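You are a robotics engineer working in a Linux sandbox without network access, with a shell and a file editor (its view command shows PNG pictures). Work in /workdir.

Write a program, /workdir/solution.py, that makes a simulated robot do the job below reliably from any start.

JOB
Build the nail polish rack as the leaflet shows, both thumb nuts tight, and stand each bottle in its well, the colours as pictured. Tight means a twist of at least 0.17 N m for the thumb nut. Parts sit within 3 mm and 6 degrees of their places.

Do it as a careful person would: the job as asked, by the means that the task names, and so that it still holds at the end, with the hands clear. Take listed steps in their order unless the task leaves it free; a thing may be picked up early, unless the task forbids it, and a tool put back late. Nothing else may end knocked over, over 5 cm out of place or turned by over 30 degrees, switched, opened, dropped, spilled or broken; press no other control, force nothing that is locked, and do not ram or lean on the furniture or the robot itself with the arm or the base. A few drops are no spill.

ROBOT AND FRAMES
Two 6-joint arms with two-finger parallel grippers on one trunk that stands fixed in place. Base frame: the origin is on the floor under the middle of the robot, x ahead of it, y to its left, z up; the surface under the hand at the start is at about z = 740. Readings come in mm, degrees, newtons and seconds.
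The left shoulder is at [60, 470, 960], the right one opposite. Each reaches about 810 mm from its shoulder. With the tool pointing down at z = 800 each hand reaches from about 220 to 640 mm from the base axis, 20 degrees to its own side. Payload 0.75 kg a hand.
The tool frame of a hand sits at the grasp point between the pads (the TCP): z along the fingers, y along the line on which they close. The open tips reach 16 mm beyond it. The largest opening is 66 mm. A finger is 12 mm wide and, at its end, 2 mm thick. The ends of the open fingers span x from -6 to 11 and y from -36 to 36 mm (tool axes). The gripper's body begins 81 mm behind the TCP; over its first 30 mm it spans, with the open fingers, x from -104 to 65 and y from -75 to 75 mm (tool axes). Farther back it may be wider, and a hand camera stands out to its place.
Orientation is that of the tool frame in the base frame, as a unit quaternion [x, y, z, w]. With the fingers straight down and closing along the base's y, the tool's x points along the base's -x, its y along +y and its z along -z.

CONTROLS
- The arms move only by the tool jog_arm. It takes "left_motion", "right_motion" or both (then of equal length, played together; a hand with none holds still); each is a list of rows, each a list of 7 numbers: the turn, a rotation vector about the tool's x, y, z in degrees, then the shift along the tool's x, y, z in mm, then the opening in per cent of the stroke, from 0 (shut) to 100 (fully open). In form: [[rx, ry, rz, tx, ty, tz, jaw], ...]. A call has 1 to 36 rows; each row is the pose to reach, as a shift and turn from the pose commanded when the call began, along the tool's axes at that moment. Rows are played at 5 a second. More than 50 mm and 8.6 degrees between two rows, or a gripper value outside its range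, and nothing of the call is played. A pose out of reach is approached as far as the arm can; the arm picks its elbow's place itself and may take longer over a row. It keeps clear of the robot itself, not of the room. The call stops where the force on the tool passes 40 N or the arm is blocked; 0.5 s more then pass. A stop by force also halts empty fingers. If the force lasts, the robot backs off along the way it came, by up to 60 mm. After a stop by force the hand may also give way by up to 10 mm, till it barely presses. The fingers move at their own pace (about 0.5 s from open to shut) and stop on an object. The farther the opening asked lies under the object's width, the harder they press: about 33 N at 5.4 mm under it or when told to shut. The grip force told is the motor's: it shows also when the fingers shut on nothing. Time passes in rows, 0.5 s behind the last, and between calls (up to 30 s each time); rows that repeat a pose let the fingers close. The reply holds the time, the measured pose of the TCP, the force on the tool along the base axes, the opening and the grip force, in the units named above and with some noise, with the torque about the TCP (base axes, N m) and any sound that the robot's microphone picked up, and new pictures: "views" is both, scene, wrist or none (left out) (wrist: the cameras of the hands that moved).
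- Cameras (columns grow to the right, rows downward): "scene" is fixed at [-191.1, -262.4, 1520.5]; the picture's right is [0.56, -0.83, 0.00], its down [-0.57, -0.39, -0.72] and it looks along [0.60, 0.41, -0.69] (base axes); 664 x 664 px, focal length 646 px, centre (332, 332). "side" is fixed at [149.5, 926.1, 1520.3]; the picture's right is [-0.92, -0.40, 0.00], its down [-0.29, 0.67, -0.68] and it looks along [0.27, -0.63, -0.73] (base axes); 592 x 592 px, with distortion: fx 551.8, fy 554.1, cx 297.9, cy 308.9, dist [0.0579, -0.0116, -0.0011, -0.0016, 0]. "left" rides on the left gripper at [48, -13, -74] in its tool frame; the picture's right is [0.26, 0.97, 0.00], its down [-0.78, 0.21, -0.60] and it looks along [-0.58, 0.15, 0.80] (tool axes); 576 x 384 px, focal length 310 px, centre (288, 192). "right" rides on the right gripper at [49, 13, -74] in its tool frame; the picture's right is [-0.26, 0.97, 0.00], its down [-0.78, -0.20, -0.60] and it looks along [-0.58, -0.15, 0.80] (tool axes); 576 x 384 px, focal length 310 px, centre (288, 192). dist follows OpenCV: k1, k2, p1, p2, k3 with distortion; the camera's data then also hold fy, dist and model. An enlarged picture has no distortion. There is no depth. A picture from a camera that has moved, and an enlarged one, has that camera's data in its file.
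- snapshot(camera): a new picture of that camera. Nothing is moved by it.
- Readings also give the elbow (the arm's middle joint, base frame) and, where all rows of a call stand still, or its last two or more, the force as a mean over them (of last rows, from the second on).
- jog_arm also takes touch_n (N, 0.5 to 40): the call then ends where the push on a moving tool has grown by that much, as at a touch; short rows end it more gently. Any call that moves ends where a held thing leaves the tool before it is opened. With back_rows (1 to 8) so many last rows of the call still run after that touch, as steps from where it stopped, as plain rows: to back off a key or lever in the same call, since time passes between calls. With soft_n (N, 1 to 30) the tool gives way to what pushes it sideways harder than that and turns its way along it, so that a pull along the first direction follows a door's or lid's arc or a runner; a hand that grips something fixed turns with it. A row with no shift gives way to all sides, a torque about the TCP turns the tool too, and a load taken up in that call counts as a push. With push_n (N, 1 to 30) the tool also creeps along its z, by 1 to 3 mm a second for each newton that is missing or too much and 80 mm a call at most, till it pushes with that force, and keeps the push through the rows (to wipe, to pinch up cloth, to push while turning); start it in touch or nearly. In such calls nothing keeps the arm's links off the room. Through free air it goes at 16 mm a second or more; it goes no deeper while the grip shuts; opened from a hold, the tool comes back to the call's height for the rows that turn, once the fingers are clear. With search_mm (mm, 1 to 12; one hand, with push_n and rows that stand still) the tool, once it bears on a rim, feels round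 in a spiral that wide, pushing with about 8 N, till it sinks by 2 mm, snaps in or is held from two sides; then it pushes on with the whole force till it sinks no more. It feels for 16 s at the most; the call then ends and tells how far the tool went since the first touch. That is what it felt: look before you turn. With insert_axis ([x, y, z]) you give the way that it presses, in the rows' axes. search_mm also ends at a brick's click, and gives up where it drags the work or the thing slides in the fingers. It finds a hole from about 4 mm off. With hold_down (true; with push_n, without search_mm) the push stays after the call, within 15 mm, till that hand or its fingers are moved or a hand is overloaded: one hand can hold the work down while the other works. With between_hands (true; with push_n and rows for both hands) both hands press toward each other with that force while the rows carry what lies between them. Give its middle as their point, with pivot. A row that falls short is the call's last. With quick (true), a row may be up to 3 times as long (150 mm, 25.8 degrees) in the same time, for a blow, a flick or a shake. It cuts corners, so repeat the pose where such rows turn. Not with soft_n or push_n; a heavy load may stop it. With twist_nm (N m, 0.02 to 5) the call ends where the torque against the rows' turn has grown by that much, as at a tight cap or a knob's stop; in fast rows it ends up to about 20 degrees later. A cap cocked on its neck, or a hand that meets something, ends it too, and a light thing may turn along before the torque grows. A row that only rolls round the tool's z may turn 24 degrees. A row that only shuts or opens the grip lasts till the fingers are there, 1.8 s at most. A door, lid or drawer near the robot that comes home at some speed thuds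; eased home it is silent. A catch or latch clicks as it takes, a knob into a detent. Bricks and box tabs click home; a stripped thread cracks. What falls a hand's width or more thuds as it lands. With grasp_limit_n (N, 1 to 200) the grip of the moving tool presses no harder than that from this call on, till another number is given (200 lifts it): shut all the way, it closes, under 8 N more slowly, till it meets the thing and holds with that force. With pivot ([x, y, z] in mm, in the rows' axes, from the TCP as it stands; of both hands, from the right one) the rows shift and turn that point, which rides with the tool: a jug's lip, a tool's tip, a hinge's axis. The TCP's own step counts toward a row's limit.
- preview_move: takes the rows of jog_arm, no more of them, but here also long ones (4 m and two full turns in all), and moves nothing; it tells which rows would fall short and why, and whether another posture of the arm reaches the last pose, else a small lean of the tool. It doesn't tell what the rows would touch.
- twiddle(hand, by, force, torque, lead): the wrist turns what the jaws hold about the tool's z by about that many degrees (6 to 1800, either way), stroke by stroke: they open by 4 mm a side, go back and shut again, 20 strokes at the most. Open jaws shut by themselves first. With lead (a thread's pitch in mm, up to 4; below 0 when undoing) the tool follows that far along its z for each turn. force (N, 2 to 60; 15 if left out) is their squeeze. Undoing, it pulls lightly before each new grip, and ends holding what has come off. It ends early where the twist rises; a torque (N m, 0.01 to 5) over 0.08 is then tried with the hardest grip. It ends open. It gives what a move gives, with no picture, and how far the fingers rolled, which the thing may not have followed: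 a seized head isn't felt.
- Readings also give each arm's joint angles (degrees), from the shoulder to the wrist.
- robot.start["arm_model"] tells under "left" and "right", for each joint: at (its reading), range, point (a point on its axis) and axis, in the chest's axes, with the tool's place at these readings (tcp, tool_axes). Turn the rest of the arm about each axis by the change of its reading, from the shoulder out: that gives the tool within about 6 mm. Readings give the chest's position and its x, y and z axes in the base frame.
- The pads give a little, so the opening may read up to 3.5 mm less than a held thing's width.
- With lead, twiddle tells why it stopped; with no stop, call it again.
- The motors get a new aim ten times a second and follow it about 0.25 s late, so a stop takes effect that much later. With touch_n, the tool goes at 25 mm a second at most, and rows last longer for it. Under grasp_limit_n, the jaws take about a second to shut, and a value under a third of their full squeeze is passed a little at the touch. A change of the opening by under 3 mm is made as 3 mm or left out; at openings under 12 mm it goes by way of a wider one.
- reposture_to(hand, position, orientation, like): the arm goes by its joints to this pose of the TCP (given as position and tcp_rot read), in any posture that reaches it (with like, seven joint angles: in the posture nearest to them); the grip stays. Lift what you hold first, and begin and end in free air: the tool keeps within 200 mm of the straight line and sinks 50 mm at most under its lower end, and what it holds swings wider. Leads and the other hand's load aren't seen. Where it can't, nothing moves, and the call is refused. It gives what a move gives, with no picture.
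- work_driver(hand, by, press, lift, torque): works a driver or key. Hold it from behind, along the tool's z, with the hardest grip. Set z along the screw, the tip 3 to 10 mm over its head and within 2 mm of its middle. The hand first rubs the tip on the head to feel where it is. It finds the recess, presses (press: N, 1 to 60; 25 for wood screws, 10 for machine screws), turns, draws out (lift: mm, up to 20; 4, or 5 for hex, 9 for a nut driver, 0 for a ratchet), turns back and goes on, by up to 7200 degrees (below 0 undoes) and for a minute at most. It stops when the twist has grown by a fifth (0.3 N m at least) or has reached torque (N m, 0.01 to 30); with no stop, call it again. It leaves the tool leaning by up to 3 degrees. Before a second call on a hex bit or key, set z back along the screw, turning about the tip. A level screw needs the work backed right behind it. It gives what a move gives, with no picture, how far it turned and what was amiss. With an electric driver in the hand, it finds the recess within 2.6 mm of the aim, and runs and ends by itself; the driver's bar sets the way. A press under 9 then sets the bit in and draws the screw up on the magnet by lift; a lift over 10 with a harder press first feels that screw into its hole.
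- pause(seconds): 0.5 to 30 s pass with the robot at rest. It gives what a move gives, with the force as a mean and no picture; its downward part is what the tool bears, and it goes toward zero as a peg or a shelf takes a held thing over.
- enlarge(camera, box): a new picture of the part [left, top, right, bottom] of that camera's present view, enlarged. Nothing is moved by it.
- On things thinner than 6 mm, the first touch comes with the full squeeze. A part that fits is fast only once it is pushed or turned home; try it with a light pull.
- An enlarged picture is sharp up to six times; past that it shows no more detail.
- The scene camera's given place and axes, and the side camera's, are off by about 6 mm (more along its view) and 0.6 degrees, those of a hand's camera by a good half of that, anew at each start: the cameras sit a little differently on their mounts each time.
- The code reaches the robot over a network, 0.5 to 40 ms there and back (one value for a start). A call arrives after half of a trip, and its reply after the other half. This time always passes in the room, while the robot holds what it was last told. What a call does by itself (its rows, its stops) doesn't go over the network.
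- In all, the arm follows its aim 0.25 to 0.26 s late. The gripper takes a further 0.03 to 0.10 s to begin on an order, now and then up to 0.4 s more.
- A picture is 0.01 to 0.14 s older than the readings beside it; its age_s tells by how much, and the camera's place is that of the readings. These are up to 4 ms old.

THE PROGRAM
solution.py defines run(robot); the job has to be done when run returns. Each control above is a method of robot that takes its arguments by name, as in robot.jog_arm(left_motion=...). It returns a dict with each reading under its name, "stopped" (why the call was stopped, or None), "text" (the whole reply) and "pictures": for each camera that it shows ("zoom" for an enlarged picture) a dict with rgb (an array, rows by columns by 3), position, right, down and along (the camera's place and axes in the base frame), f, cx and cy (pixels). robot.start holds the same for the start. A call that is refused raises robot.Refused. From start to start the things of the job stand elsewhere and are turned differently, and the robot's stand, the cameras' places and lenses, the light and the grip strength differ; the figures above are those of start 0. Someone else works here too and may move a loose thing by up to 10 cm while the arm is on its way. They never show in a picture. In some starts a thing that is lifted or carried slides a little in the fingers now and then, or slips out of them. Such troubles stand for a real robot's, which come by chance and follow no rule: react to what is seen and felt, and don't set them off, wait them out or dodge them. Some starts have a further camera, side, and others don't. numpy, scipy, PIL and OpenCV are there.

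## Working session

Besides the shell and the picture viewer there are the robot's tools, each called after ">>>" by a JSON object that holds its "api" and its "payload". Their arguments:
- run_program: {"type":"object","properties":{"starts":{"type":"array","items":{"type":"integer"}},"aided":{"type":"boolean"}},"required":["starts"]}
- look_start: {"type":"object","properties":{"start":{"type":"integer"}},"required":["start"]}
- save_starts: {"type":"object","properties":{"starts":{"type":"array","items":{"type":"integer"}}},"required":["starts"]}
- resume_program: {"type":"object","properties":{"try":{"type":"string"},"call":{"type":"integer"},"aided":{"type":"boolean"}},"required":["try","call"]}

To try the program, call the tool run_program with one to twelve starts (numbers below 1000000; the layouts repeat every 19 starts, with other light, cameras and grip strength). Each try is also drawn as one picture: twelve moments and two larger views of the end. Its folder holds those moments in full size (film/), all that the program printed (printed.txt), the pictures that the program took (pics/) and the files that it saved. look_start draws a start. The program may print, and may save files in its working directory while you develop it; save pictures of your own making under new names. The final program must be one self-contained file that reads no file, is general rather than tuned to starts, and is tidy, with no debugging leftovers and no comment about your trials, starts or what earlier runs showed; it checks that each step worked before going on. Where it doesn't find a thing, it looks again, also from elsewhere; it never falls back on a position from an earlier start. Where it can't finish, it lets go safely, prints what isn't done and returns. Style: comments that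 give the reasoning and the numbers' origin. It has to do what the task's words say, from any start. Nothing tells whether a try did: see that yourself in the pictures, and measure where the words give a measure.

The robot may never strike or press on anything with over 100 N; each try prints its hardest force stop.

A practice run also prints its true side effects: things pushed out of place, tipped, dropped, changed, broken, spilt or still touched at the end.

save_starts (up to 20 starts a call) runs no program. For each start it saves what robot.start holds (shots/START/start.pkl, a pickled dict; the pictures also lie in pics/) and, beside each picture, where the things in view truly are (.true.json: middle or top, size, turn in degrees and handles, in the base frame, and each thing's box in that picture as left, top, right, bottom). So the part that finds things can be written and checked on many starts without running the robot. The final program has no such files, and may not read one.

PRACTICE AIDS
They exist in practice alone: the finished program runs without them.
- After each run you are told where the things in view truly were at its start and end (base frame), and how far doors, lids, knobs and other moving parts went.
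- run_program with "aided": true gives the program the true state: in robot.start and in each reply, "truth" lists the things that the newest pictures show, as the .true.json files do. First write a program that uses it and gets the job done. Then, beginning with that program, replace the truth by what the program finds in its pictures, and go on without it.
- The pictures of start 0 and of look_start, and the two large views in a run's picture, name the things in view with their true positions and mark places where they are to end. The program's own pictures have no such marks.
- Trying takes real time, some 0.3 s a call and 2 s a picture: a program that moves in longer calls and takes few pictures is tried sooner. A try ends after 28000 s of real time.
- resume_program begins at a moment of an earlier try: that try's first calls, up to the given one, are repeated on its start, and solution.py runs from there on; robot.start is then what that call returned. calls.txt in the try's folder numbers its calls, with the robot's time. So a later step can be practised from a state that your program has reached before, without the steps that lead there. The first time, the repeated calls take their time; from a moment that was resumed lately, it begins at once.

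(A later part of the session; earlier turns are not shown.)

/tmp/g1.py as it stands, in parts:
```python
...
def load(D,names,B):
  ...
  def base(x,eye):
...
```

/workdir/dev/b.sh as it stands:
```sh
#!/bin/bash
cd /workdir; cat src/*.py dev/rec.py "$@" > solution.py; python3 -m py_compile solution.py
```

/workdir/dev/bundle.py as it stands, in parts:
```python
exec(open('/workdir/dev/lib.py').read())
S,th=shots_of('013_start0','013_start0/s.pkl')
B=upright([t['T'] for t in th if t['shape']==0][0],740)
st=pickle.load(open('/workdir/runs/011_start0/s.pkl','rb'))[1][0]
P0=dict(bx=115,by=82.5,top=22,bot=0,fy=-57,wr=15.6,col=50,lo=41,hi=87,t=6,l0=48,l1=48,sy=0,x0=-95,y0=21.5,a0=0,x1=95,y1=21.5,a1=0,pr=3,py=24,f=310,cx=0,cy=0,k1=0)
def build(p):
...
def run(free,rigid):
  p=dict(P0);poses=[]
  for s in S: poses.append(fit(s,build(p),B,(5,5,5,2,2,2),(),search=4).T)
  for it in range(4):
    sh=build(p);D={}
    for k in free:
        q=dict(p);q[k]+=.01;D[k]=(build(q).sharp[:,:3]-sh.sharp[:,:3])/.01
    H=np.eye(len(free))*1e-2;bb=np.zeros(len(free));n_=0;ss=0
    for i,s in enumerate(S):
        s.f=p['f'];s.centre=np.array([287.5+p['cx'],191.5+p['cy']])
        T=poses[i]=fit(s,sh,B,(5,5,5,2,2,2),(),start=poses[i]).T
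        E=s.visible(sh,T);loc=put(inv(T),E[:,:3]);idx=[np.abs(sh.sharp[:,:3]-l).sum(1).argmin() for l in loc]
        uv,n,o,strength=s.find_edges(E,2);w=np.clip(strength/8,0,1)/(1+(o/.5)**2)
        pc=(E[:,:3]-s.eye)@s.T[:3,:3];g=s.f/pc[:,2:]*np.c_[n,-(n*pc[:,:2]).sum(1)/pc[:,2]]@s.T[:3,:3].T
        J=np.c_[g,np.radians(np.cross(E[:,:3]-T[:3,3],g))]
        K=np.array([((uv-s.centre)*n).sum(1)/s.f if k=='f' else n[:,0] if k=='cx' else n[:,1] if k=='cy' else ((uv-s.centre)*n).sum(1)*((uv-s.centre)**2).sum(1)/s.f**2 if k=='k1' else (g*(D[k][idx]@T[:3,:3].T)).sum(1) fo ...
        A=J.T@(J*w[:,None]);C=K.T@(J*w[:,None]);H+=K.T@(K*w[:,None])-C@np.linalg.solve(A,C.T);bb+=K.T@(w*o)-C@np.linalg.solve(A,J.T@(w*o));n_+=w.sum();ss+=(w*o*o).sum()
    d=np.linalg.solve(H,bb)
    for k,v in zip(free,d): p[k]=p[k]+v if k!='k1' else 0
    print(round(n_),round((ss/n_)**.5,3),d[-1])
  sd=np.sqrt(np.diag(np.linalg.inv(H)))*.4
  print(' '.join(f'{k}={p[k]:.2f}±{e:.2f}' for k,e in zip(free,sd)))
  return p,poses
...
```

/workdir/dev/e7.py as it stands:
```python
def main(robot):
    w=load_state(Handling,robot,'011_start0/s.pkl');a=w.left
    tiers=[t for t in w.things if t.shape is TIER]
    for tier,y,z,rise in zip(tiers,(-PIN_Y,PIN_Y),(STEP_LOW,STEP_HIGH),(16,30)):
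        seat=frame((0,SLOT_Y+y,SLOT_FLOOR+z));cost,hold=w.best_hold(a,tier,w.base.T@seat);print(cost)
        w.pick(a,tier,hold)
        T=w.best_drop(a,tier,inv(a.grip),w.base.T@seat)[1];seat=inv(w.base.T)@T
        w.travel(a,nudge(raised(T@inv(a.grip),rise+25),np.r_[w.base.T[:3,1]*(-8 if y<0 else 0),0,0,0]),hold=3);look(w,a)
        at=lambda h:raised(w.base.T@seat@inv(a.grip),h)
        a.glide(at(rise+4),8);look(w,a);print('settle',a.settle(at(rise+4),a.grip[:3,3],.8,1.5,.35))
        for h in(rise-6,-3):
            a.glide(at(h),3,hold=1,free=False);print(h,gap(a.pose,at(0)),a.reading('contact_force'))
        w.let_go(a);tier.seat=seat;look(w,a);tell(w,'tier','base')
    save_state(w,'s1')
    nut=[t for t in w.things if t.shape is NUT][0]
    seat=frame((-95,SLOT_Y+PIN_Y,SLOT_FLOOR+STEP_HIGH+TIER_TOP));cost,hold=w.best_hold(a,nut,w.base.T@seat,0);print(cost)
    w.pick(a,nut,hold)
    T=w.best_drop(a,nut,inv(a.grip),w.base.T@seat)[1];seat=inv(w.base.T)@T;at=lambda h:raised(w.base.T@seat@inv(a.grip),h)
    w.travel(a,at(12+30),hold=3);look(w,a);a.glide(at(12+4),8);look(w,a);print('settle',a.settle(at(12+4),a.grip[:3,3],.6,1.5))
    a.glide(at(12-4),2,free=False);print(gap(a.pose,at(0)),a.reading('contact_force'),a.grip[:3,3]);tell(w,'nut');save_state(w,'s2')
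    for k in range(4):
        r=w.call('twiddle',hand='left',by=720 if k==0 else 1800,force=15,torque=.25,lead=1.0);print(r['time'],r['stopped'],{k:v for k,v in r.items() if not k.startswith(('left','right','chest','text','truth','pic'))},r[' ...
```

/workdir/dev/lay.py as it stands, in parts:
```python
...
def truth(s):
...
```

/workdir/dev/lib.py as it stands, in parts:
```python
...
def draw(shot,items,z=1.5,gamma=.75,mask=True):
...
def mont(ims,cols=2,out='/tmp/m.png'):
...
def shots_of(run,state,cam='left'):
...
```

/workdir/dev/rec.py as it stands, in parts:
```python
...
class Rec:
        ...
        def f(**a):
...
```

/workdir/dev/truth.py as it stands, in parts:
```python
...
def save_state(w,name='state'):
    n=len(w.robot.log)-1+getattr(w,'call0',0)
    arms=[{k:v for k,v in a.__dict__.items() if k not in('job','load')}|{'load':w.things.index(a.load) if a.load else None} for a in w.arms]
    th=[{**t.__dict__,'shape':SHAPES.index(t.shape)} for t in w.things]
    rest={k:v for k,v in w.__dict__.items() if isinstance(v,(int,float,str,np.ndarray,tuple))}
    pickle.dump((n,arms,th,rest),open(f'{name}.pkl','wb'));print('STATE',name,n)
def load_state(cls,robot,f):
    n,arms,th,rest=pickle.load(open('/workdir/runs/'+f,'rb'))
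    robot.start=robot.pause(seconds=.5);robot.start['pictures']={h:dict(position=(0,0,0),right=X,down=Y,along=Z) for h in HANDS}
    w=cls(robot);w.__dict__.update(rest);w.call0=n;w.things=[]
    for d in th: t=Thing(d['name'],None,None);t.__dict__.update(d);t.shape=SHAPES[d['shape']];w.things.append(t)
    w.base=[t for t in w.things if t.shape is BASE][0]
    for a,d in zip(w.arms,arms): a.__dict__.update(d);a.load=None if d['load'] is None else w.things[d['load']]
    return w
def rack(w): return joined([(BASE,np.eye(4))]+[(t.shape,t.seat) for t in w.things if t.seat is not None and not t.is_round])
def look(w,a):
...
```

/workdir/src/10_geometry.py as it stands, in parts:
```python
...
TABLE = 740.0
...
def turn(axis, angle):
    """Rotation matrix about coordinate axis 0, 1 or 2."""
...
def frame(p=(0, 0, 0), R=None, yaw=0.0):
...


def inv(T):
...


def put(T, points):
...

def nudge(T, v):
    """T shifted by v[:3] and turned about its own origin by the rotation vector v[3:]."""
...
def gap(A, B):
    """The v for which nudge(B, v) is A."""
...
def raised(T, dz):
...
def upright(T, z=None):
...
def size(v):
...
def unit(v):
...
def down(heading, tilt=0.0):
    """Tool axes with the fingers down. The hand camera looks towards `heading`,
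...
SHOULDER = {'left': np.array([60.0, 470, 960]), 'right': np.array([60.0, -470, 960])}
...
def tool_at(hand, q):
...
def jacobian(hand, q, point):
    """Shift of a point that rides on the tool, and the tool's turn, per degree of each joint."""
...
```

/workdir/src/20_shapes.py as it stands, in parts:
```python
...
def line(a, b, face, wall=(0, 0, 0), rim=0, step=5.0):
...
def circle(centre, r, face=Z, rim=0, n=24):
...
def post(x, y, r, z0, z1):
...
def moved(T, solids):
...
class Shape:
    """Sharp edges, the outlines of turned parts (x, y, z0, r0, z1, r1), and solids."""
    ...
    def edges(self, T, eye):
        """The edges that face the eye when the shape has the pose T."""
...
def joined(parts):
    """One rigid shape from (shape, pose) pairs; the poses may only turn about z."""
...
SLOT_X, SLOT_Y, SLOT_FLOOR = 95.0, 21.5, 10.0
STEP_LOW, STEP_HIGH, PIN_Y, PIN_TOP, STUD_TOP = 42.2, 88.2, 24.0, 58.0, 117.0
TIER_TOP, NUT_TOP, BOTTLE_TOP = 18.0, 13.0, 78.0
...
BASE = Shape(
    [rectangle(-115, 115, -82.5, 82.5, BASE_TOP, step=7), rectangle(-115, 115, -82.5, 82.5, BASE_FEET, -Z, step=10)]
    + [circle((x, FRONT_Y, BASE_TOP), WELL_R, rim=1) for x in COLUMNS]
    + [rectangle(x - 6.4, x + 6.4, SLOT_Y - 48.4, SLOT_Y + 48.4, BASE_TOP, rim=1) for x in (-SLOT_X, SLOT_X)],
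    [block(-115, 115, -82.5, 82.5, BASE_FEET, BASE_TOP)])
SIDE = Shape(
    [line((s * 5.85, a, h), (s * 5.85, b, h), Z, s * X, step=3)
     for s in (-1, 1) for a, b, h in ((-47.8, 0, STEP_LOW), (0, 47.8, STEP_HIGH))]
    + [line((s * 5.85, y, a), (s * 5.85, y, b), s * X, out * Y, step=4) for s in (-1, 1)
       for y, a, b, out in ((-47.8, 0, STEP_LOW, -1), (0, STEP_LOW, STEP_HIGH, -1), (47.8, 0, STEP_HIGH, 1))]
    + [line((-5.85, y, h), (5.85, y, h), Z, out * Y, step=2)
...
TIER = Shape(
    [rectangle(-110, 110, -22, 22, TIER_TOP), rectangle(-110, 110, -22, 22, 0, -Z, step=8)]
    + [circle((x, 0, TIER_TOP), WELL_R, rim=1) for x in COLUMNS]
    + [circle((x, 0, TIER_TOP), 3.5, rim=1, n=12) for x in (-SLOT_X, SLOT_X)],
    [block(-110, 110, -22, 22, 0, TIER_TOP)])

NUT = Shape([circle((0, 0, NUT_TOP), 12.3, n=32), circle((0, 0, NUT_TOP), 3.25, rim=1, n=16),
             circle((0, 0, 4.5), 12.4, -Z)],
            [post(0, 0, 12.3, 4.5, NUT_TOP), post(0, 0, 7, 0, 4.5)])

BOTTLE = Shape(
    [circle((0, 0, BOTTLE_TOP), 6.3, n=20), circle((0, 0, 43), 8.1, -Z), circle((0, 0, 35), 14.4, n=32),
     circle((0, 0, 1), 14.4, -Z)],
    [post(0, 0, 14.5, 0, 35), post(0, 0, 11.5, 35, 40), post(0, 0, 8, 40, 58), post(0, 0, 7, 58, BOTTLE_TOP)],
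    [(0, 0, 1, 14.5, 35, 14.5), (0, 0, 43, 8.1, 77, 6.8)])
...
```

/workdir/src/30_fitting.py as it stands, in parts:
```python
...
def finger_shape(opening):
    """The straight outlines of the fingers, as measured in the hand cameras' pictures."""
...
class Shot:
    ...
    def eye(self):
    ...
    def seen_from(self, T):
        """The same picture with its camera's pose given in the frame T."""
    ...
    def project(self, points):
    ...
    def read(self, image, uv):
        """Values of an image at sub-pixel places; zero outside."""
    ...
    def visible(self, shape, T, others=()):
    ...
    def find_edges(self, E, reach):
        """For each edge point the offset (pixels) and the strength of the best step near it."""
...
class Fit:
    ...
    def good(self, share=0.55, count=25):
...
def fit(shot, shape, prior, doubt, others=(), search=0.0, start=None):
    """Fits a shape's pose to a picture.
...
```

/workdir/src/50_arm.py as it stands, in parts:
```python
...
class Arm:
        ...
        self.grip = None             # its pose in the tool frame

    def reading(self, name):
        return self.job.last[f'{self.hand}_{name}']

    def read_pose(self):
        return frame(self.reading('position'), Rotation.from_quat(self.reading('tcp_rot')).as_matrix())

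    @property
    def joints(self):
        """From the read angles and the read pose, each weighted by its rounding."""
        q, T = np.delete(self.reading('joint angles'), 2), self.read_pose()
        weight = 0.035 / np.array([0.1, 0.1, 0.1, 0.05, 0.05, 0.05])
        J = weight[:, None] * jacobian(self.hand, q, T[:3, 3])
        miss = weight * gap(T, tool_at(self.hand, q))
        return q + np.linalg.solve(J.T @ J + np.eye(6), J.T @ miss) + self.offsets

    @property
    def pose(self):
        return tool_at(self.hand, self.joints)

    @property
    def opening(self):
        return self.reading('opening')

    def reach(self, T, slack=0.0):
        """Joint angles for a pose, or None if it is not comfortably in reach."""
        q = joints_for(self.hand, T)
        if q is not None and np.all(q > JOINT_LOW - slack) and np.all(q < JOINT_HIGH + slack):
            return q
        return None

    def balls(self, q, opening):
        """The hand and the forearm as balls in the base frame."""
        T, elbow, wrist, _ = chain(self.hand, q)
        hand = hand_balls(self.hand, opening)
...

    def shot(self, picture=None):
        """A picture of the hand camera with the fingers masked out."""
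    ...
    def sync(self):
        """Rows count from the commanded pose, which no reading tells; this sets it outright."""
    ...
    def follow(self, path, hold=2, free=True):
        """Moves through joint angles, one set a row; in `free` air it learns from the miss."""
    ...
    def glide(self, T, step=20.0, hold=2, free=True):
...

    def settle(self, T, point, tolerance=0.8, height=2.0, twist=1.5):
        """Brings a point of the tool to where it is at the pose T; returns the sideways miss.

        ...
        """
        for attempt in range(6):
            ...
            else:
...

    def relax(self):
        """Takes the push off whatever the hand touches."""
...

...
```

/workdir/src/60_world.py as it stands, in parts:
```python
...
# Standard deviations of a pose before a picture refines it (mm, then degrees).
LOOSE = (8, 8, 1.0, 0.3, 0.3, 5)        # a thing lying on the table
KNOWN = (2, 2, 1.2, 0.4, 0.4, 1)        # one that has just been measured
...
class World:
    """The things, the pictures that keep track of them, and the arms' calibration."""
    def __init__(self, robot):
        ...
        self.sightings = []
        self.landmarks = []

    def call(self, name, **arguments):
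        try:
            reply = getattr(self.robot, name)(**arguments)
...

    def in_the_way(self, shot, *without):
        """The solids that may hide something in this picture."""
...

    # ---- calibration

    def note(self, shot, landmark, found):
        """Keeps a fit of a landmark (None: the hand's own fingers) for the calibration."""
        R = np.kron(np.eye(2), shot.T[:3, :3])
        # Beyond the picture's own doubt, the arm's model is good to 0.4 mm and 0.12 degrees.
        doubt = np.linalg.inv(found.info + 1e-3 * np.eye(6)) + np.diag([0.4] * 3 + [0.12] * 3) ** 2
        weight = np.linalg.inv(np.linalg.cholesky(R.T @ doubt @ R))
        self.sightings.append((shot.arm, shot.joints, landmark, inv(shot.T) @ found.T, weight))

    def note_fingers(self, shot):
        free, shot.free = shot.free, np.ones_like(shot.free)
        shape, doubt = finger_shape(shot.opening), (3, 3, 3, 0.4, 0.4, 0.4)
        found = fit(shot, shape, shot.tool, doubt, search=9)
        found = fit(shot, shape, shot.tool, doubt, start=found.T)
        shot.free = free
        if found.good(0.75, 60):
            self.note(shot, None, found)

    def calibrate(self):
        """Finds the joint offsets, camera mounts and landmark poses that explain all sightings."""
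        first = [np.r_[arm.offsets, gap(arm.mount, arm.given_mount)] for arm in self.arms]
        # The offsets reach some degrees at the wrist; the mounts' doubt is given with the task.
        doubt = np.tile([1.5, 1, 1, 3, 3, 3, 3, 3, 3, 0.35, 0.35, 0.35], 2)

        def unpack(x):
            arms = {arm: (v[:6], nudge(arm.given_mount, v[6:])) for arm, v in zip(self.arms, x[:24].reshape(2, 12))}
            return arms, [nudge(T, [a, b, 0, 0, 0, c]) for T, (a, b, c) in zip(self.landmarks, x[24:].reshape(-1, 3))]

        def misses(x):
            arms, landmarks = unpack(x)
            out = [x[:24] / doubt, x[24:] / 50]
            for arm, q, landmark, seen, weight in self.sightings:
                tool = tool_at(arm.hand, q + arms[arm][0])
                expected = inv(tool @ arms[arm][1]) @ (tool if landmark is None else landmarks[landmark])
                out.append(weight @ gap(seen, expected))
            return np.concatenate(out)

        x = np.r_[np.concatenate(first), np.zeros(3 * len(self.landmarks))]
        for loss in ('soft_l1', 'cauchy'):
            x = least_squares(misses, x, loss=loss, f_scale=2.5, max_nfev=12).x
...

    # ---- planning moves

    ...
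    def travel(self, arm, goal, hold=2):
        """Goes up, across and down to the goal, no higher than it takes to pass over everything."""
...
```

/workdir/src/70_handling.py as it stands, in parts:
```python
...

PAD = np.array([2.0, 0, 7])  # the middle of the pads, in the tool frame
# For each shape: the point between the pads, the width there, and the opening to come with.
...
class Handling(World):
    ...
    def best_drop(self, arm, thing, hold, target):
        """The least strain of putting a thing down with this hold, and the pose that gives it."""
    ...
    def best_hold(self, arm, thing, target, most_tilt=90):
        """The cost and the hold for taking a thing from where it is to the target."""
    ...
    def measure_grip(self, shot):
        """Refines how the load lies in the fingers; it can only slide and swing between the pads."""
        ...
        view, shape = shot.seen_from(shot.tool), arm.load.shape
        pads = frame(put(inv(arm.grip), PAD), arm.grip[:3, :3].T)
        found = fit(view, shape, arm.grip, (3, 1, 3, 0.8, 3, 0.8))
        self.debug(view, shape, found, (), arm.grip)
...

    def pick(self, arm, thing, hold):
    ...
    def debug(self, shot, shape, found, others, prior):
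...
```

```bash
cd /workdir; python3 - <<'E'
s=open('src/60_world.py').read()
a=s.index("    # ---- calibration");b=s.index("    # ---- planning moves")
s=s[:a]+'''    # ---- calibration

    def note(self, shot, landmark, found):
        """Keeps a fit of a landmark (None: the hand's own fingers) for the calibration."""
        # Beyond the picture's own doubt, the arm's model is good to 0.2 mm and 0.08 degrees.
        doubt = np.linalg.inv(found.info + 1e-3 * np.eye(6)) + np.diag([0.2] * 3 + [0.08] * 3) ** 2
        self.sightings.append((shot.arm, shot.joints, landmark, inv(shot.T) @ found.T, np.linalg.inv(doubt)))

    def note_fingers(self, shot):
        free, shot.free = shot.free, np.ones_like(shot.free)
        shape, doubt = finger_shape(shot.opening), (3, 3, 3, 0.4, 0.4, 0.4)
        found = fit(shot, shape, shot.tool, doubt, search=9)
        found = fit(shot, shape, shot.tool, doubt, start=found.T)
        shot.free = free
        if found.good(0.75, 60):
            self.note(shot, None, found)

    def calibrate(self):
        """Finds the joint offsets, camera mounts and landmark poses that explain all sightings."""
        n = 24 + 3 * len(self.landmarks)
        # The offsets reach some degrees at the wrist; the mounts' doubt is given with the task.
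        doubt = np.r_[np.tile([1.5, 1, 1, 3, 3, 3, 3, 3, 3, 0.35, 0.35, 0.35], 2), np.full(n - 24, 50)]
        for outlier in (100, 20, 8, 5, 5):  # in standard deviations
            x = [np.r_[arm.offsets, gap(arm.mount, arm.given_mount)] for arm in self.arms]
            info, pull = np.diag(1 / doubt ** 2), -np.r_[x[0], x[1], np.zeros(n - 24)] / doubt ** 2
            for arm, q, landmark, seen, weight in self.sightings:
                tool, k = tool_at(arm.hand, q + arm.offsets), 12 * self.arms.index(arm)
                camera, J = tool @ arm.mount, np.zeros((6, n))
                T = camera @ seen
                J[:, k + 6:k + 12] = np.kron(np.eye(2), tool[:3, :3])
                J[:3, k + 9:k + 12] = np.radians(np.cross(tool[:3, :3].T, T[:3, 3] - camera[:3, 3])).T
                if landmark is not None:
                    J[:, k:k + 6] = jacobian(arm.hand, q + arm.offsets, T[:3, 3])
                    J[[0, 1, 5], 24 + 3 * landmark + np.arange(3)] = -1
                miss = gap(T, tool if landmark is None else self.landmarks[landmark])
                weight = weight / (1 + miss @ weight @ miss / outlier ** 2)
                info += J.T @ weight @ J
                pull -= J.T @ weight @ miss
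            step = np.linalg.solve(info, pull)
            for arm, v in zip(self.arms, step[:24].reshape(2, 12)):
                arm.offsets, arm.mount = arm.offsets + v[:6], nudge(arm.mount, v[6:])
            self.landmarks = [nudge(T, [a, b, 0, 0, 0, c]) for T, (a, b, c) in zip(self.landmarks, step[24:].reshape(-1, 3))]

'''+s[b:]
open('src/60_world.py','w').write(s)
E
cat > /tmp/a.py <<'E'
exec(open('/workdir/dev/lib.py').read())
import time
S,th=shots_of('013_start0','013_start0/s.pkl')
B=upright([t['T'] for t in th if t['shape']==0][0],740);seats=sorted([t['seat'] for t in th if t['seat'] is not None],key=lambda s:s[0,3])
R=joined([(BASE,np.eye(4))]+[(SIDE,s) for s in seats])
st=pickle.load(open('/workdir/runs/011_start0/s.pkl','rb'))[1][0]
w=World.__new__(World);arm=S[0].arm;arm.given_mount=st['given_mount'];r=copy.copy(arm);r.hand='right';w.arms=[arm,r];w.sightings=[];w.landmarks=[B]
for s in S:
    s.arm=arm;f=fit(s,R,B,(2,2,2,.5,.5,.5),(),search=4);f=fit(s,R,B,(5,5,5,2,2,2),(),start=f.T);w.note(s,0,f);s.f_=f
w.note_fingers(S[0]);w.note_fingers(S[3])
t=time.time();w.calibrate();print(time.time()-t,arm.offsets,gap(arm.mount,arm.given_mount),w.landmarks[0][:3,3]);B=w.landmarks[0]
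pickle.dump((arm.offsets,arm.mount,B),open('/tmp/cal.pkl','wb'))
# camera poses from the rack itself
for s in S: s.T=B@inv(s.f_.T)@s.T
def bundle(S,P0,build,Ts,free,reach=2.5,others=()):
  p=dict(P0);Ts=list(Ts);m=len(free)
  for it in range(6):
    H=np.eye(m+2*len(Ts))*1e-2;bb=np.zeros(len(H));n_=ss=0
    for j,T in enumerate(Ts):
      for s in S:
        sh=build(p);E=s.visible(sh,T,others)
        if len(E)<10: continue
        A=sh.edges(T,s.eye);idx=[np.abs(A[:,:3]-l).sum(1).argmin() for l in E[:,:3]]
        uv,n,o,strength=s.find_edges(E,reach if it<3 else 1.5);w_=np.clip(strength/8,0,1)/(1+(o/.7)**2)
        pc=(E[:,:3]-s.eye)@s.T[:3,:3];g=s.f/pc[:,2:]*np.c_[n,-(n*pc[:,:2]).sum(1)/pc[:,2]]@s.T[:3,:3].T
        J=np.zeros((len(E),len(H)));J[:,m+2*j:m+2*j+2]=g[:,:2];ok=True
        for i,k in enumerate(free):
            q=dict(p);q[k]+=.001;A2=build(q).edges(T,s.eye)
            if len(A2)!=len(A): ok=False;break
            J[:,i]=(g*(A2-A)[idx,:3]).sum(1)/.001
        if ok: H+=J.T@(J*w_[:,None]);bb+=J.T@(w_*o);n_+=w_.sum();ss+=(w_*o*o).sum()
    d=np.linalg.solve(H,bb)
    for k,v in zip(free,d): p[k]+=v
    Ts=[nudge(T,[*v,0,0,0,0]) for T,v in zip(Ts,d[m:].reshape(-1,2))]
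  sd=np.sqrt(np.diag(np.linalg.inv(H)))*.4;print(round(n_),round((ss/n_)**.5,2),' '.join(f'{k}={p[k]:.2f}±{e:.2f}' for k,e in zip(free,sd)));return p,Ts
def best(shape,T):
    fs=[fit(s,shape,T,LOOSE,moved(B,R.solids),search=12) for s in S];fs=[f for f in fs if f.good(.6,20)];print(len(fs),np.std([f.T[:2,3] for f in fs],0));return frame([*np.median([f.T[:2,3] for f in fs],0),740])
O=moved(B,R.solids)
nuts=[best(NUT,t['T']) for t in th if t['shape']==3];bot=[best(BOTTLE,t['T']) for t in th if t['shape']==4 and t['name'].split()[0] in('pink','purple','blue','orange','red')]
def nut(p): return Shape([circle((0,0,p['top']),p['r'],n=32),circle((0,0,p['top']),p['h'],rim=1,n=16),circle((0,0,p['z']),p['R'],-Z)],[post(0,0,11.5,5,12.5)])
pn,nuts=bundle(S,dict(top=13,r=11.6,h=3.25,z=4.5,R=12.4),nut,nuts,['top','r','h','z'],others=O)
def bo(p): return Shape([circle((0,0,p['top']),p['rt'],n=20),circle((0,0,p['zc']),p['rc'],-Z),circle((0,0,p['zb']),p['rb'],-Z)],[post(0,0,14,2,35),post(0,0,7.5,40,58),post(0,0,6,58,77)],[(0,0,3,p['R'],33,p['R']),(0,0,45,p['rc'],76,p['r2'])])
pb,bot=bundle(S,dict(top=78,rt=6.3,zc=43,rc=8.1,zb=1,rb=14.4,R=14.5,r2=6.8),bo,bot,['top','rt','zc','rc','zb','R','r2'],others=O)
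ims=[]
def crop(s,sh,T,c,r,z):
    im=draw(s,[(sh,T)],z=z,mask=False);c=np.round(s.project(put(T,[c]))[0]*z).astype(int);r=int(r*z);return np.pad(im,((r,r),(r,r),(0,0)))[c[1]:c[1]+2*r,c[0]:c[0]+2*r]
for i,j in((4,0),(4,1),(12,0),(12,1)): ims.append(crop(S[i],nut(pn),nuts[j],(0,0,8),33,6))
for i,j in((0,1),(4,1),(8,4),(8,3)): ims.append(crop(S[i],bo(pb),bot[j],(0,0,42),66,3))
mont(ims,4)
E
python3 /tmp/a.py
```

```text
0.030468225479125977 [-0.07 -0.27  0.16  1.78  0.61 -1.41] [ 2.2  -2.68 -4.65  0.02  0.04  0.21] [340.23  16.43 740.  ]
7 [0.24 0.21]
9 [0.39 0.24]
4 [1.21 0.86]
6 [0.99 0.17]
4 [1.2 0.3]
6 [0.81 0.61]
5 [1.29 1.  ]
697 0.34 top=13.08±0.04 r=11.78±0.02 h=2.93±0.02 z=5.31±0.07
1401 0.37 top=78.84±0.03 rt=6.42±0.03 zc=44.30±0.05 rc=8.17±0.03 zb=2.92±0.05 R=13.39±0.02 r2=6.63±0.04
```

View /tmp/m.png

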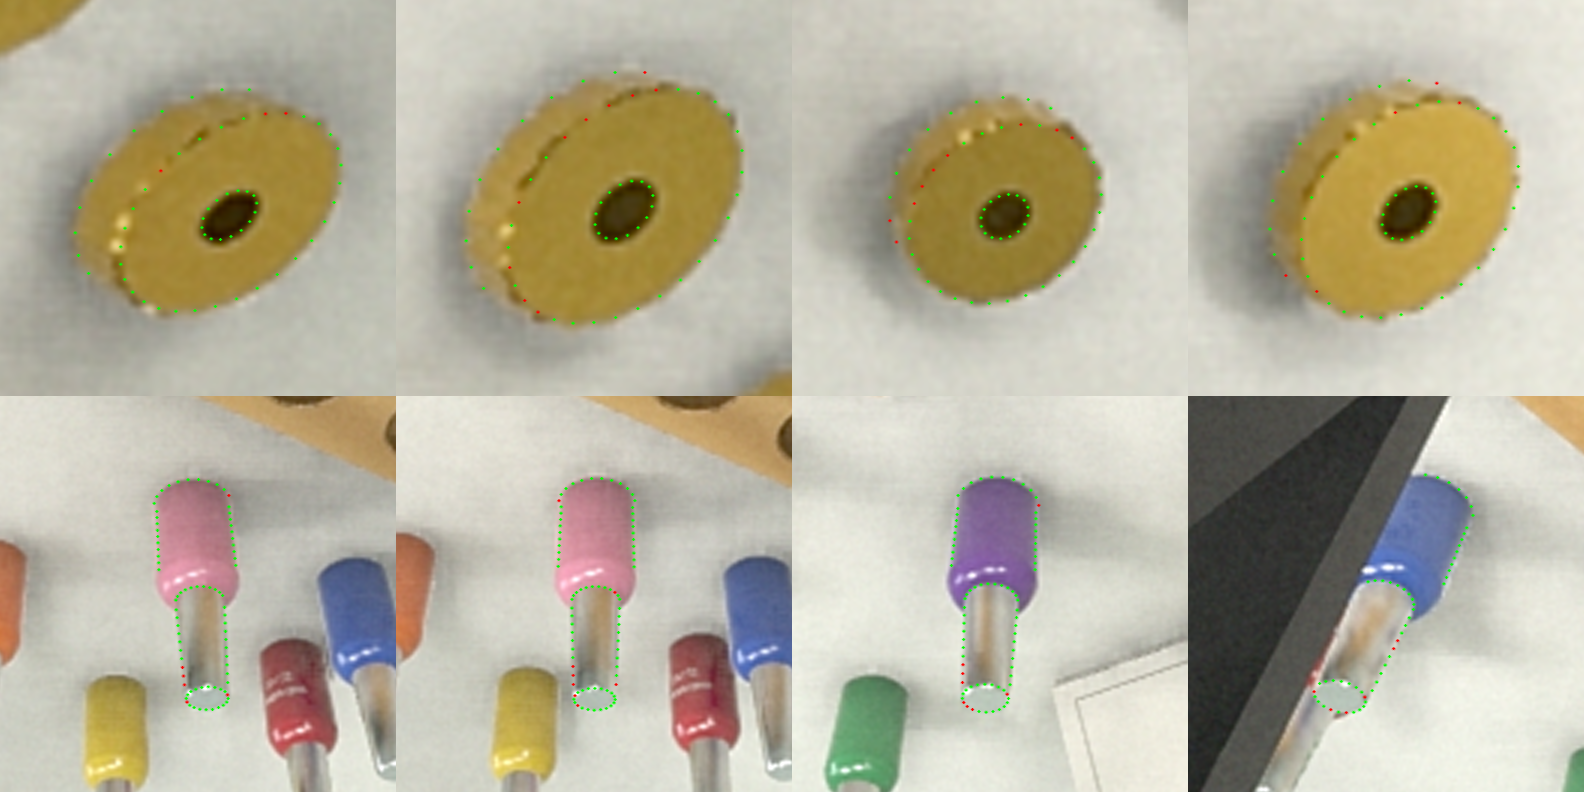

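```bash
cd /workdir; cat > /tmp/a.py <<'E'
exec(open('/workdir/dev/lib.py').read())
S,th=shots_of('012_start0','012_start0/s2.pkl')
off,mount,B=pickle.load(open('/tmp/cal.pkl','rb'))
st=pickle.load(open('/workdir/runs/012_start0/s2.pkl','rb'))[1][0];print(st['grip'])
ims=[]
for r,h in((11.7,3),(11.3,3),(11.0,3.1)):
  N=Shape([circle((0,0,13),r,n=32),circle((0,0,13),h,n=16)],[post(0,0,11,5,12.5)])
  for s in S[-2:]:
    v=s.seen_from(s.tool);v.T=mount
    f=fit(v,N,st['grip'],(3,1,3,.8,3,.8),search=5);f=fit(v,N,st['grip'],(3,1,3,.8,3,.8),start=f.T);print(r,f.share,f.count,gap(f.T,st['grip']))
    ims.append(draw(v,[(N,f.T)],z=4,mask=False)[400:900,900:1450])
mont(ims,3)
E
python3 /tmp/a.py
```

```text
[[-0.87  0.5   0.    1.37]
 [ 0.5   0.87 -0.    0.03]
 [-0.   -0.   -1.   19.88]
 [ 0.    0.    0.    1.  ]]
11.7 0.8095238095238095 34 [-1.42  0.23 -2.94 -0.12  0.45  0.  ]
11.7 0.7142857142857143 30 [-1.71  0.1  -2.69  0.03 -0.03 -0.  ]
11.3 0.8571428571428571 36 [-0.32 -0.21 -5.08 -0.21 -0.5  -0.  ]
11.3 0.813953488372093 35 [-0.57 -0.33 -4.8  -0.   -0.89  0.  ]
11.0 0.9047619047619048 38 [ 0.54 -0.59 -6.81 -0.23 -1.27 -0.  ]
11.0 0.9523809523809523 40 [ 0.5  -0.62 -6.72 -0.08 -1.29 -0.  ]
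```

View /tmp/m.png

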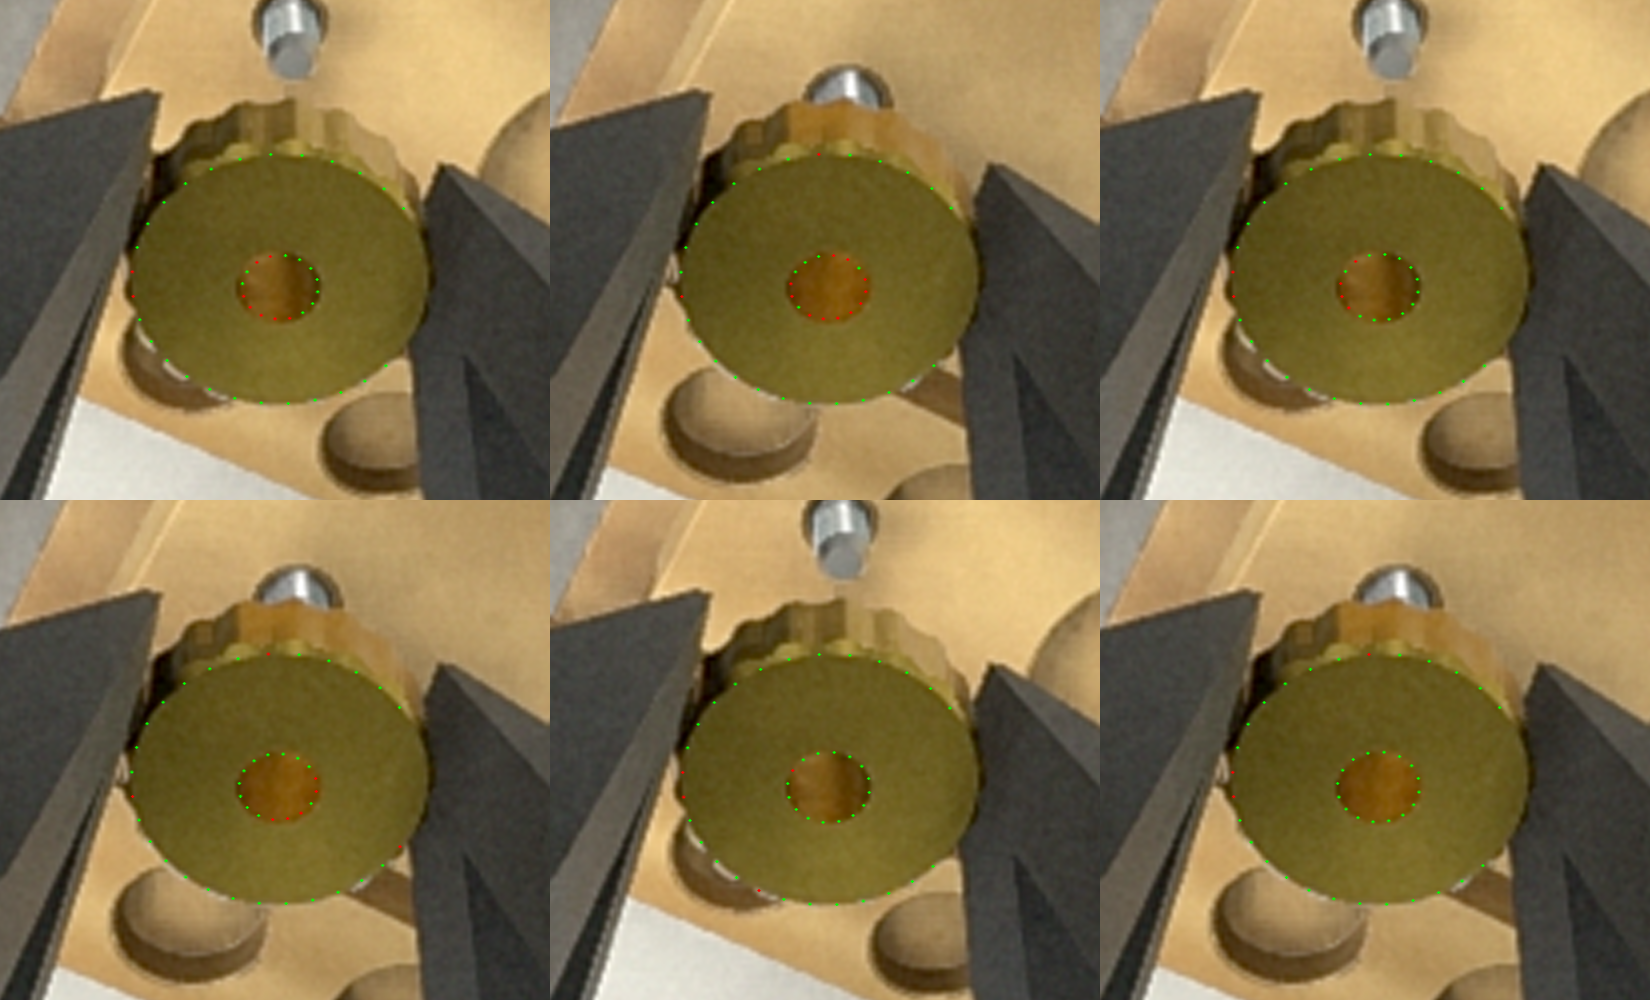

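```bash
cd /workdir; python3 - <<'E'
s=open('src/20_shapes.py').read()
a=s.index("NUT = Shape(");b=s.index("BOTTLE = Shape(")
s=s[:a]+'''NUT = Shape([circle((0, 0, NUT_TOP), 11.8, n=32), circle((0, 0, NUT_TOP), 3.2, n=16),
             circle((0, 0, 5.3), 12.4, -Z)],
            [post(0, 0, 12.3, 5, NUT_TOP), post(0, 0, 7, 0, 5)])

'''+s[b:]
open('src/20_shapes.py','w').write(s)
s=open('src/50_arm.py').read()
a=s.index("    def settle(");b=s.index("    def relax(")
s=s[:a]+'''    def sidestep(self, q, point, shift, twist=0.0):
        """Joint angles that shift a point of the tool sideways by the waist and the wrist.

        The shoulder and the elbow stick too much for steps of a millimetre.
        """
        share = np.array([0.3, 0, 0, 1, 1, 1])
        J = jacobian(self.hand, q, put(tool_at(self.hand, q), point))[[0, 1, 5]] * share
        return q + share * (J.T @ np.linalg.solve(J @ J.T + 0.02 * np.eye(3), [shift[0], shift[1], twist]))

    def settle(self, T, point, tolerance=0.8, height=2.0, twist=1.5):
        """Brings a point of the tool to where it is at the pose T."""
        for _ in range(6):
            miss = np.r_[put(T, point) - put(self.pose, point), gap(T, self.pose)[3:]]
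            if size(miss[:2]) > 3 or abs(miss[2]) > height or size(miss[3:5]) > 1.5:
                self.glide(T, 10)
            elif size(miss[:2]) > tolerance or abs(miss[5]) > twist:
                self.follow([self.sidestep(self.joints, point, miss, miss[5])])
            else:
                break

    def wiggle(self, T, point, radius, twist=0.0):
        """Aims at T and leads a point of the tool round it in a widening spiral and back."""
        q = self.line(T)[-1]
        self.follow([self.sidestep(q, point, turn(2, 50 * k)[0] * radius * (k + 4) / 36, twist * math.sin(1.4 * k))
                     for k in range(33)] + [q], free=False)

'''+s[b:]
open('src/50_arm.py','w').write(s)

s=open('src/60_world.py').read()
s=s.replace("LOOSE = (8, 8, 1.0, 0.3, 0.3, 5) ","LOOSE = (8, 8, 0.4, 0.2, 0.2, 5) ")
s=s.replace("""        self.landmarks = []

""","""        self.landmarks = []
        self.touched = True  # the rack may have shifted since it was last seen

""")
s=s.replace("    # ---- planning moves",'''    @property
    def built(self):
        return [thing for thing in self.things if thing.seat is not None]

    def see_rack(self, shot, search=5, doubt=KNOWN):
        """Measures the rack as far as it is built; each such sight also betters the calibration."""
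        parts = [thing for thing in self.built if not thing.is_round]
        shape = joined([(BASE, np.eye(4))] + [(part.shape, part.seat) for part in parts])
        others = self.in_the_way(shot, self.base, *parts)
        found = fit(shot, shape, self.base.T, doubt, others, search)
        self.debug(shot, shape, found, others, self.base.T)
        if not found.good(0.65, 40):
            return False
        if self.touched:
            self.landmarks.append(upright(found.T, TABLE))
            self.touched = False
        self.note(shot, len(self.landmarks) - 1, found)
        self.calibrate()
        self.base.T = self.landmarks[-1]
        for thing in self.built:
            thing.T = self.base.T @ thing.seat
        return True

    # ---- planning moves''')
open('src/60_world.py','w').write(s)
s=open('src/70_handling.py').read()
s=s.replace("PAD = np.array([2.0, 0, 7])  # the middle of the pads, in the tool frame","PAD = np.array([0.0, 0, 7])  # between the pads and on the wrist's axis, in the tool frame")
s=s.replace("        pads = frame(put(inv(arm.grip), PAD), arm.grip[:3, :3].T)\n","")
s=s.replace("found = fit(view, shape, arm.grip, (3, 1, 3, 0.8, 3, 0.8))","found = fit(view, shape, arm.grip, (3, 1, 1.5, 0.8, 3, 0.8), search=4)")
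open('src/70_handling.py','w').write(s)
s=open('dev/truth.py').read()
s=s.replace("    rest={k:v for k,v in w.__dict__.items() if isinstance(v,(int,float,str,np.ndarray,tuple))}\n","    rest={k:v for k,v in w.__dict__.items() if isinstance(v,(int,float,str,np.ndarray,tuple))};rest['landmarks']=w.landmarks;rest['sightings']=[(w.arms.index(s[0]),*s[1:]) for s in w.sightings]\n")
s=s.replace("    return w\n","    w.sightings=[(w.arms[s[0]],*s[1:]) for s in w.sightings]\n    return w\n")
s=s[:s.index("def rack(w)")]
s+='''
def aimed(a,p,R,z):
    cam=frame((0,0,0),R)@a.mount;d=unit(cam[:3,2]-.15*cam[:3,1]);return frame(p-d*(z+cam[2,3]-p[2])/-d[2]-cam[:3,3],R)
def orbit(w,a,p,z,views,rack=True):
    az=math.degrees(math.atan2(*(p-SHOULDER[a.hand])[1::-1]))
    for hd,tilt in views:
        T=aimed(a,p,down(az+hd,tilt),z)
        if a.reach(T) is None: print('skip');continue
        w.travel(a,T,hold=3);s=a.shot()
        if rack: w.note_fingers(s);w.see_rack(s)
'''
open('dev/truth.py','w').write(s)
E
cat > dev/e8.py <<'E'
def main(robot):
    w=load_state(Handling,robot,'013_start0/s.pkl');a=w.left;w.base.T=upright(w.base.T,740)
    orbit(w,a,put(w.base.T,(0,10,40)),930,((0,0),(80,0),(-80,0),(140,0),(0,20)));print(a.offsets)
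    tier=[t for t in w.things if t.shape is TIER][0]
    orbit(w,a,tier.T[:3,3],850,((0,0),(70,0),(-70,0),(130,0)),False)
    y,z,rise=-PIN_Y,STEP_LOW,16
    seat=frame((0,SLOT_Y+y,SLOT_FLOOR+z));cost,hold=w.best_hold(a,tier,w.base.T@seat)
    w.pick(a,tier,hold)
    T=w.best_drop(a,tier,inv(a.grip),w.base.T@seat)[1];seat=inv(w.base.T)@T
    at=lambda h,e=(0,0):raised(w.base.T@frame((*e,0))@seat@inv(a.grip),h)
    w.travel(a,at(rise+25,(0,-8)),hold=3);s=a.shot();w.measure_grip(s);w.see_rack(s);save_state(w,'s')
    def rep(n): print(n,gap(inv(w.base.T)@a.pose@a.grip,seat),a.reading('contact_force'),round(w.last['time']))
    for k,e in enumerate([(0,0),(2.2,0),(0,-2.2),(-2.2,0),(2,-2),(2.2,0),(0,-2.2),(-2.2,0),(2,-2)]):
        print('ERR',e);a.glide(at(rise+8,e),8);a.glide(at(rise+3,e),3);a.settle(at(rise+3,e),a.grip[:3,3],.7,1.5,.3);rep('hover')
        a.glide(at(rise-4,e),2,free=False);rep('down')
        if (a.pose@a.grip)[2,3]-(w.base.T@seat)[2,3]>rise-3:
            if k<5: a.wiggle(at(rise-4,e),a.grip[:3,3],4.5);rep('wiggle')
            else:
                r=w.call('jog_arm',left_motion=[[0]*7]*3,push_n=8,search_mm=4);print(r['stopped'],r['text'].split('chest axes')[1][60:]);rep('search');a.aim_known=False;a.sync()
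        a.relax();a.glide(raised(a.pose,12),3,free=False);a.glide(at(rise+25,(0,-8)),8);w.touched=True;s=a.shot();w.measure_grip(s);w.see_rack(s)
E
dev/b.sh dev/truth.py dev/e8.py
```

```text
(no output)
```

>>> {"api": "resume_program", "payload": {"try": "013_start0", "call": 91, "aided": false}}

```text
start 0: the program ran to its end; ended at 423 s after 115 calls; force stops 0; side effects: rack shelf0 is still touched; picture: runs/014_start0/film.png
truly, at the start (base frame, mm): rack base middle [346.0, 21.0, 751.0], turned 7.0 degrees; stepped rack side middle [362.0, 339.0, 804.0], turned -107.0 degrees; rack tier middle [432.0, 644.0, 749.0], turned 16.0 degrees; stepped rack side middle [342.0, 276.0, 804.0], turned -107.0 degrees; rack tier middle [461.0, 505.0, 749.0], turned -166.0 degrees; red nail polish middle [475.0, -173.0, 779.0], turned -106.0 degrees; pink nail polish middle [378.0, -121.0, 779.0], turned 0.0 degrees; white nail polish middle [237.0, 217.0, 779.0], turned 38.0 degrees; orange nail polish middle [336.0, -194.0, 779.0], turned 9.0 degrees; yellow nail polish middle [431.0, -241.0, 779.0], turned 22.0 degrees; green nail polish middle [595.0, -163.0, 779.0], turned 95.0 degrees; blue nail polish middle [458.0, -118.0, 779.0], turned 22.0 degrees; purple nail polish middle [538.0, -57.0, 779.0], turned 121.0 degrees; black nail polish middle [587.0, 47.0, 779.0], turned -43.0 degrees; thumb nut middle [398.0, 158.0, 746.0], turned 147.0 degrees; thumb nut middle [350.0, 159.0, 746.0], turned 74.0 degrees
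truly, at the end (base frame, mm): rack base middle [345.0, 22.0, 751.0], turned 6.0 degrees; stepped rack side middle [437.0, 54.0, 808.0], turned 6.0 degrees; rack tier middle [346.0, 12.0, 844.0], turned 7.0 degrees; stepped rack side middle [248.0, 33.0, 808.0], turned 6.0 degrees; rack tier middle [461.0, 505.0, 749.0], turned -166.0 degrees; red nail polish middle [475.0, -173.0, 779.0], turned -106.0 degrees; pink nail polish middle [378.0, -121.0, 779.0], turned 0.0 degrees; white nail polish middle [237.0, 217.0, 779.0], turned 38.0 degrees; orange nail polish middle [336.0, -194.0, 779.0], turned 9.0 degrees; yellow nail polish middle [431.0, -241.0, 779.0], turned 22.0 degrees; green nail polish middle [595.0, -163.0, 779.0], turned 95.0 degrees; blue nail polish middle [458.0, -118.0, 779.0], turned 22.0 degrees; purple nail polish middle [538.0, -57.0, 779.0], turned 121.0 degrees; black nail polish middle [587.0, 47.0, 779.0], turned -43.0 degrees; thumb nut middle [398.0, 158.0, 746.0], turned 147.0 degrees; thumb nut middle [350.0, 159.0, 746.0], turned 74.0 degrees
.0, 0.2] 344
   fit 0.97 131 [-0.05  0.04  0.08 -0.01 -0.11  0.01]
   pic 16
   fit 0.91 88 [-0.13  0.17  0.13 -0.14 -0.18  0.05]
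   pic 17
ERR (2.2, 0)
hover [ 1.91  0.14 19.96  0.01 -0.08  0.07] [-0.3, 1.5, 0.0] 351
down [ 2.85 -0.98 15.58 -0.25 -0.27  0.09] [0.2, -0.3, 2.1] 353
stopped in row 3 (left hand): it sank and bears again, or is held from two sides; the commanded pose is now the measured one d in row 3 (left hand): it sank and bears again, or is held from two sides; the commanded pose is now the measured one
search [-1.1   2.25 -0.07 -0.82 -0.   -0.35] [2.1, -2.4, 1.5] 360
   fit 0.96 130 [-0.06 -0.03 -0.17 -0.   -0.36  0.01]
   pic 18
   fit 0.93 89 [-0.6   1.02  0.23 -0.14 -0.14 -0.16]
   pic 19
ERR (0, -2.2)
hover [-0.62 -2.24 18.32 -0.1   0.02  0.1 ] [0.6, -1.0, -1.1] 371
down [ 0.24 -2.91 15.54 -0.27 -0.14  0.11] [-0.2, 1.3, 7.4] 373
stopped in row 3 (left hand): it sank and bears again, or is held from two sides; the commanded pose is now the measured one 
stopped in row 3 (left hand): it sank and bears again, or is held from two sides; the commanded pose is now the measured one
search [ 3.63 -0.09  0.34 -0.31 -0.69 -0.35] [-1.3, 0.8, 4.1] 381
   fit 0.96 129 [ 0.08 -0.01 -0.14  0.01  0.41  0.05]
   pic 20
   fit 0.86 84 [ 0.15 -0.05  0.1  -0.11 -0.08 -0.2 ]
   pic 21
ERR (-2.2, 0)
hover [-2.53  0.08 19.81  0.02  0.03 -0.01] [1.8, -3.1, -0.4] 391
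down [-1.81 -0.59 15.51 -0.45 -0.22  0.15] [-0.8, 0.4, 6.7] 393
stopped in row 3 (left hand): it sank and bears again, or is held from two sides; the commanded pose is now the measured one 
stopped in row 3 (left hand): it sank and bears again, or is held from two sides; the commanded pose is now the measured one
search [ 3.54 -0.66  0.23 -0.35 -0.19 -0.23] [-1.5, 1.0, 4.1] 400
   fit 0.98 132 [-0.01  0.02 -0.07 -0.12 -0.14 -0.03]
   pic 22
   fit 0.88 85 [-0.19  0.19 -0.01 -0.06 -0.07 -0.08]
   pic 23
ERR (2, -2)
hover [ 2.63 -2.15 19.95 -0.14 -0.19  0.05] [0.2, 0.1, 0.1] 409
down [ 2.77 -2.27 15.69 -0.39 -0.32  0.08] [-2.3, 5.4, 3.6] 411
stopped in row 3 (left hand): it sank and bears again, or is held from two sides; the commanded pose is now the measured one d in row 3 (left hand): it sank and bears again, or is held from two sides; the commanded pose is now the measured one
search [-1.43  0.79  0.39 -0.93 -0.89 -0.12] [0.9, -0.6, 2.1] 418
   fit 0.99 133 [ 0.05  0.01 -0.06 -0.09  0.56  0.05]
   pic 24
   fit 0.95 88 [ 0.26  0.17  0.01 -0.04 -0.14 -0.06]
   pic 25
real 368 sim None calls 116
```

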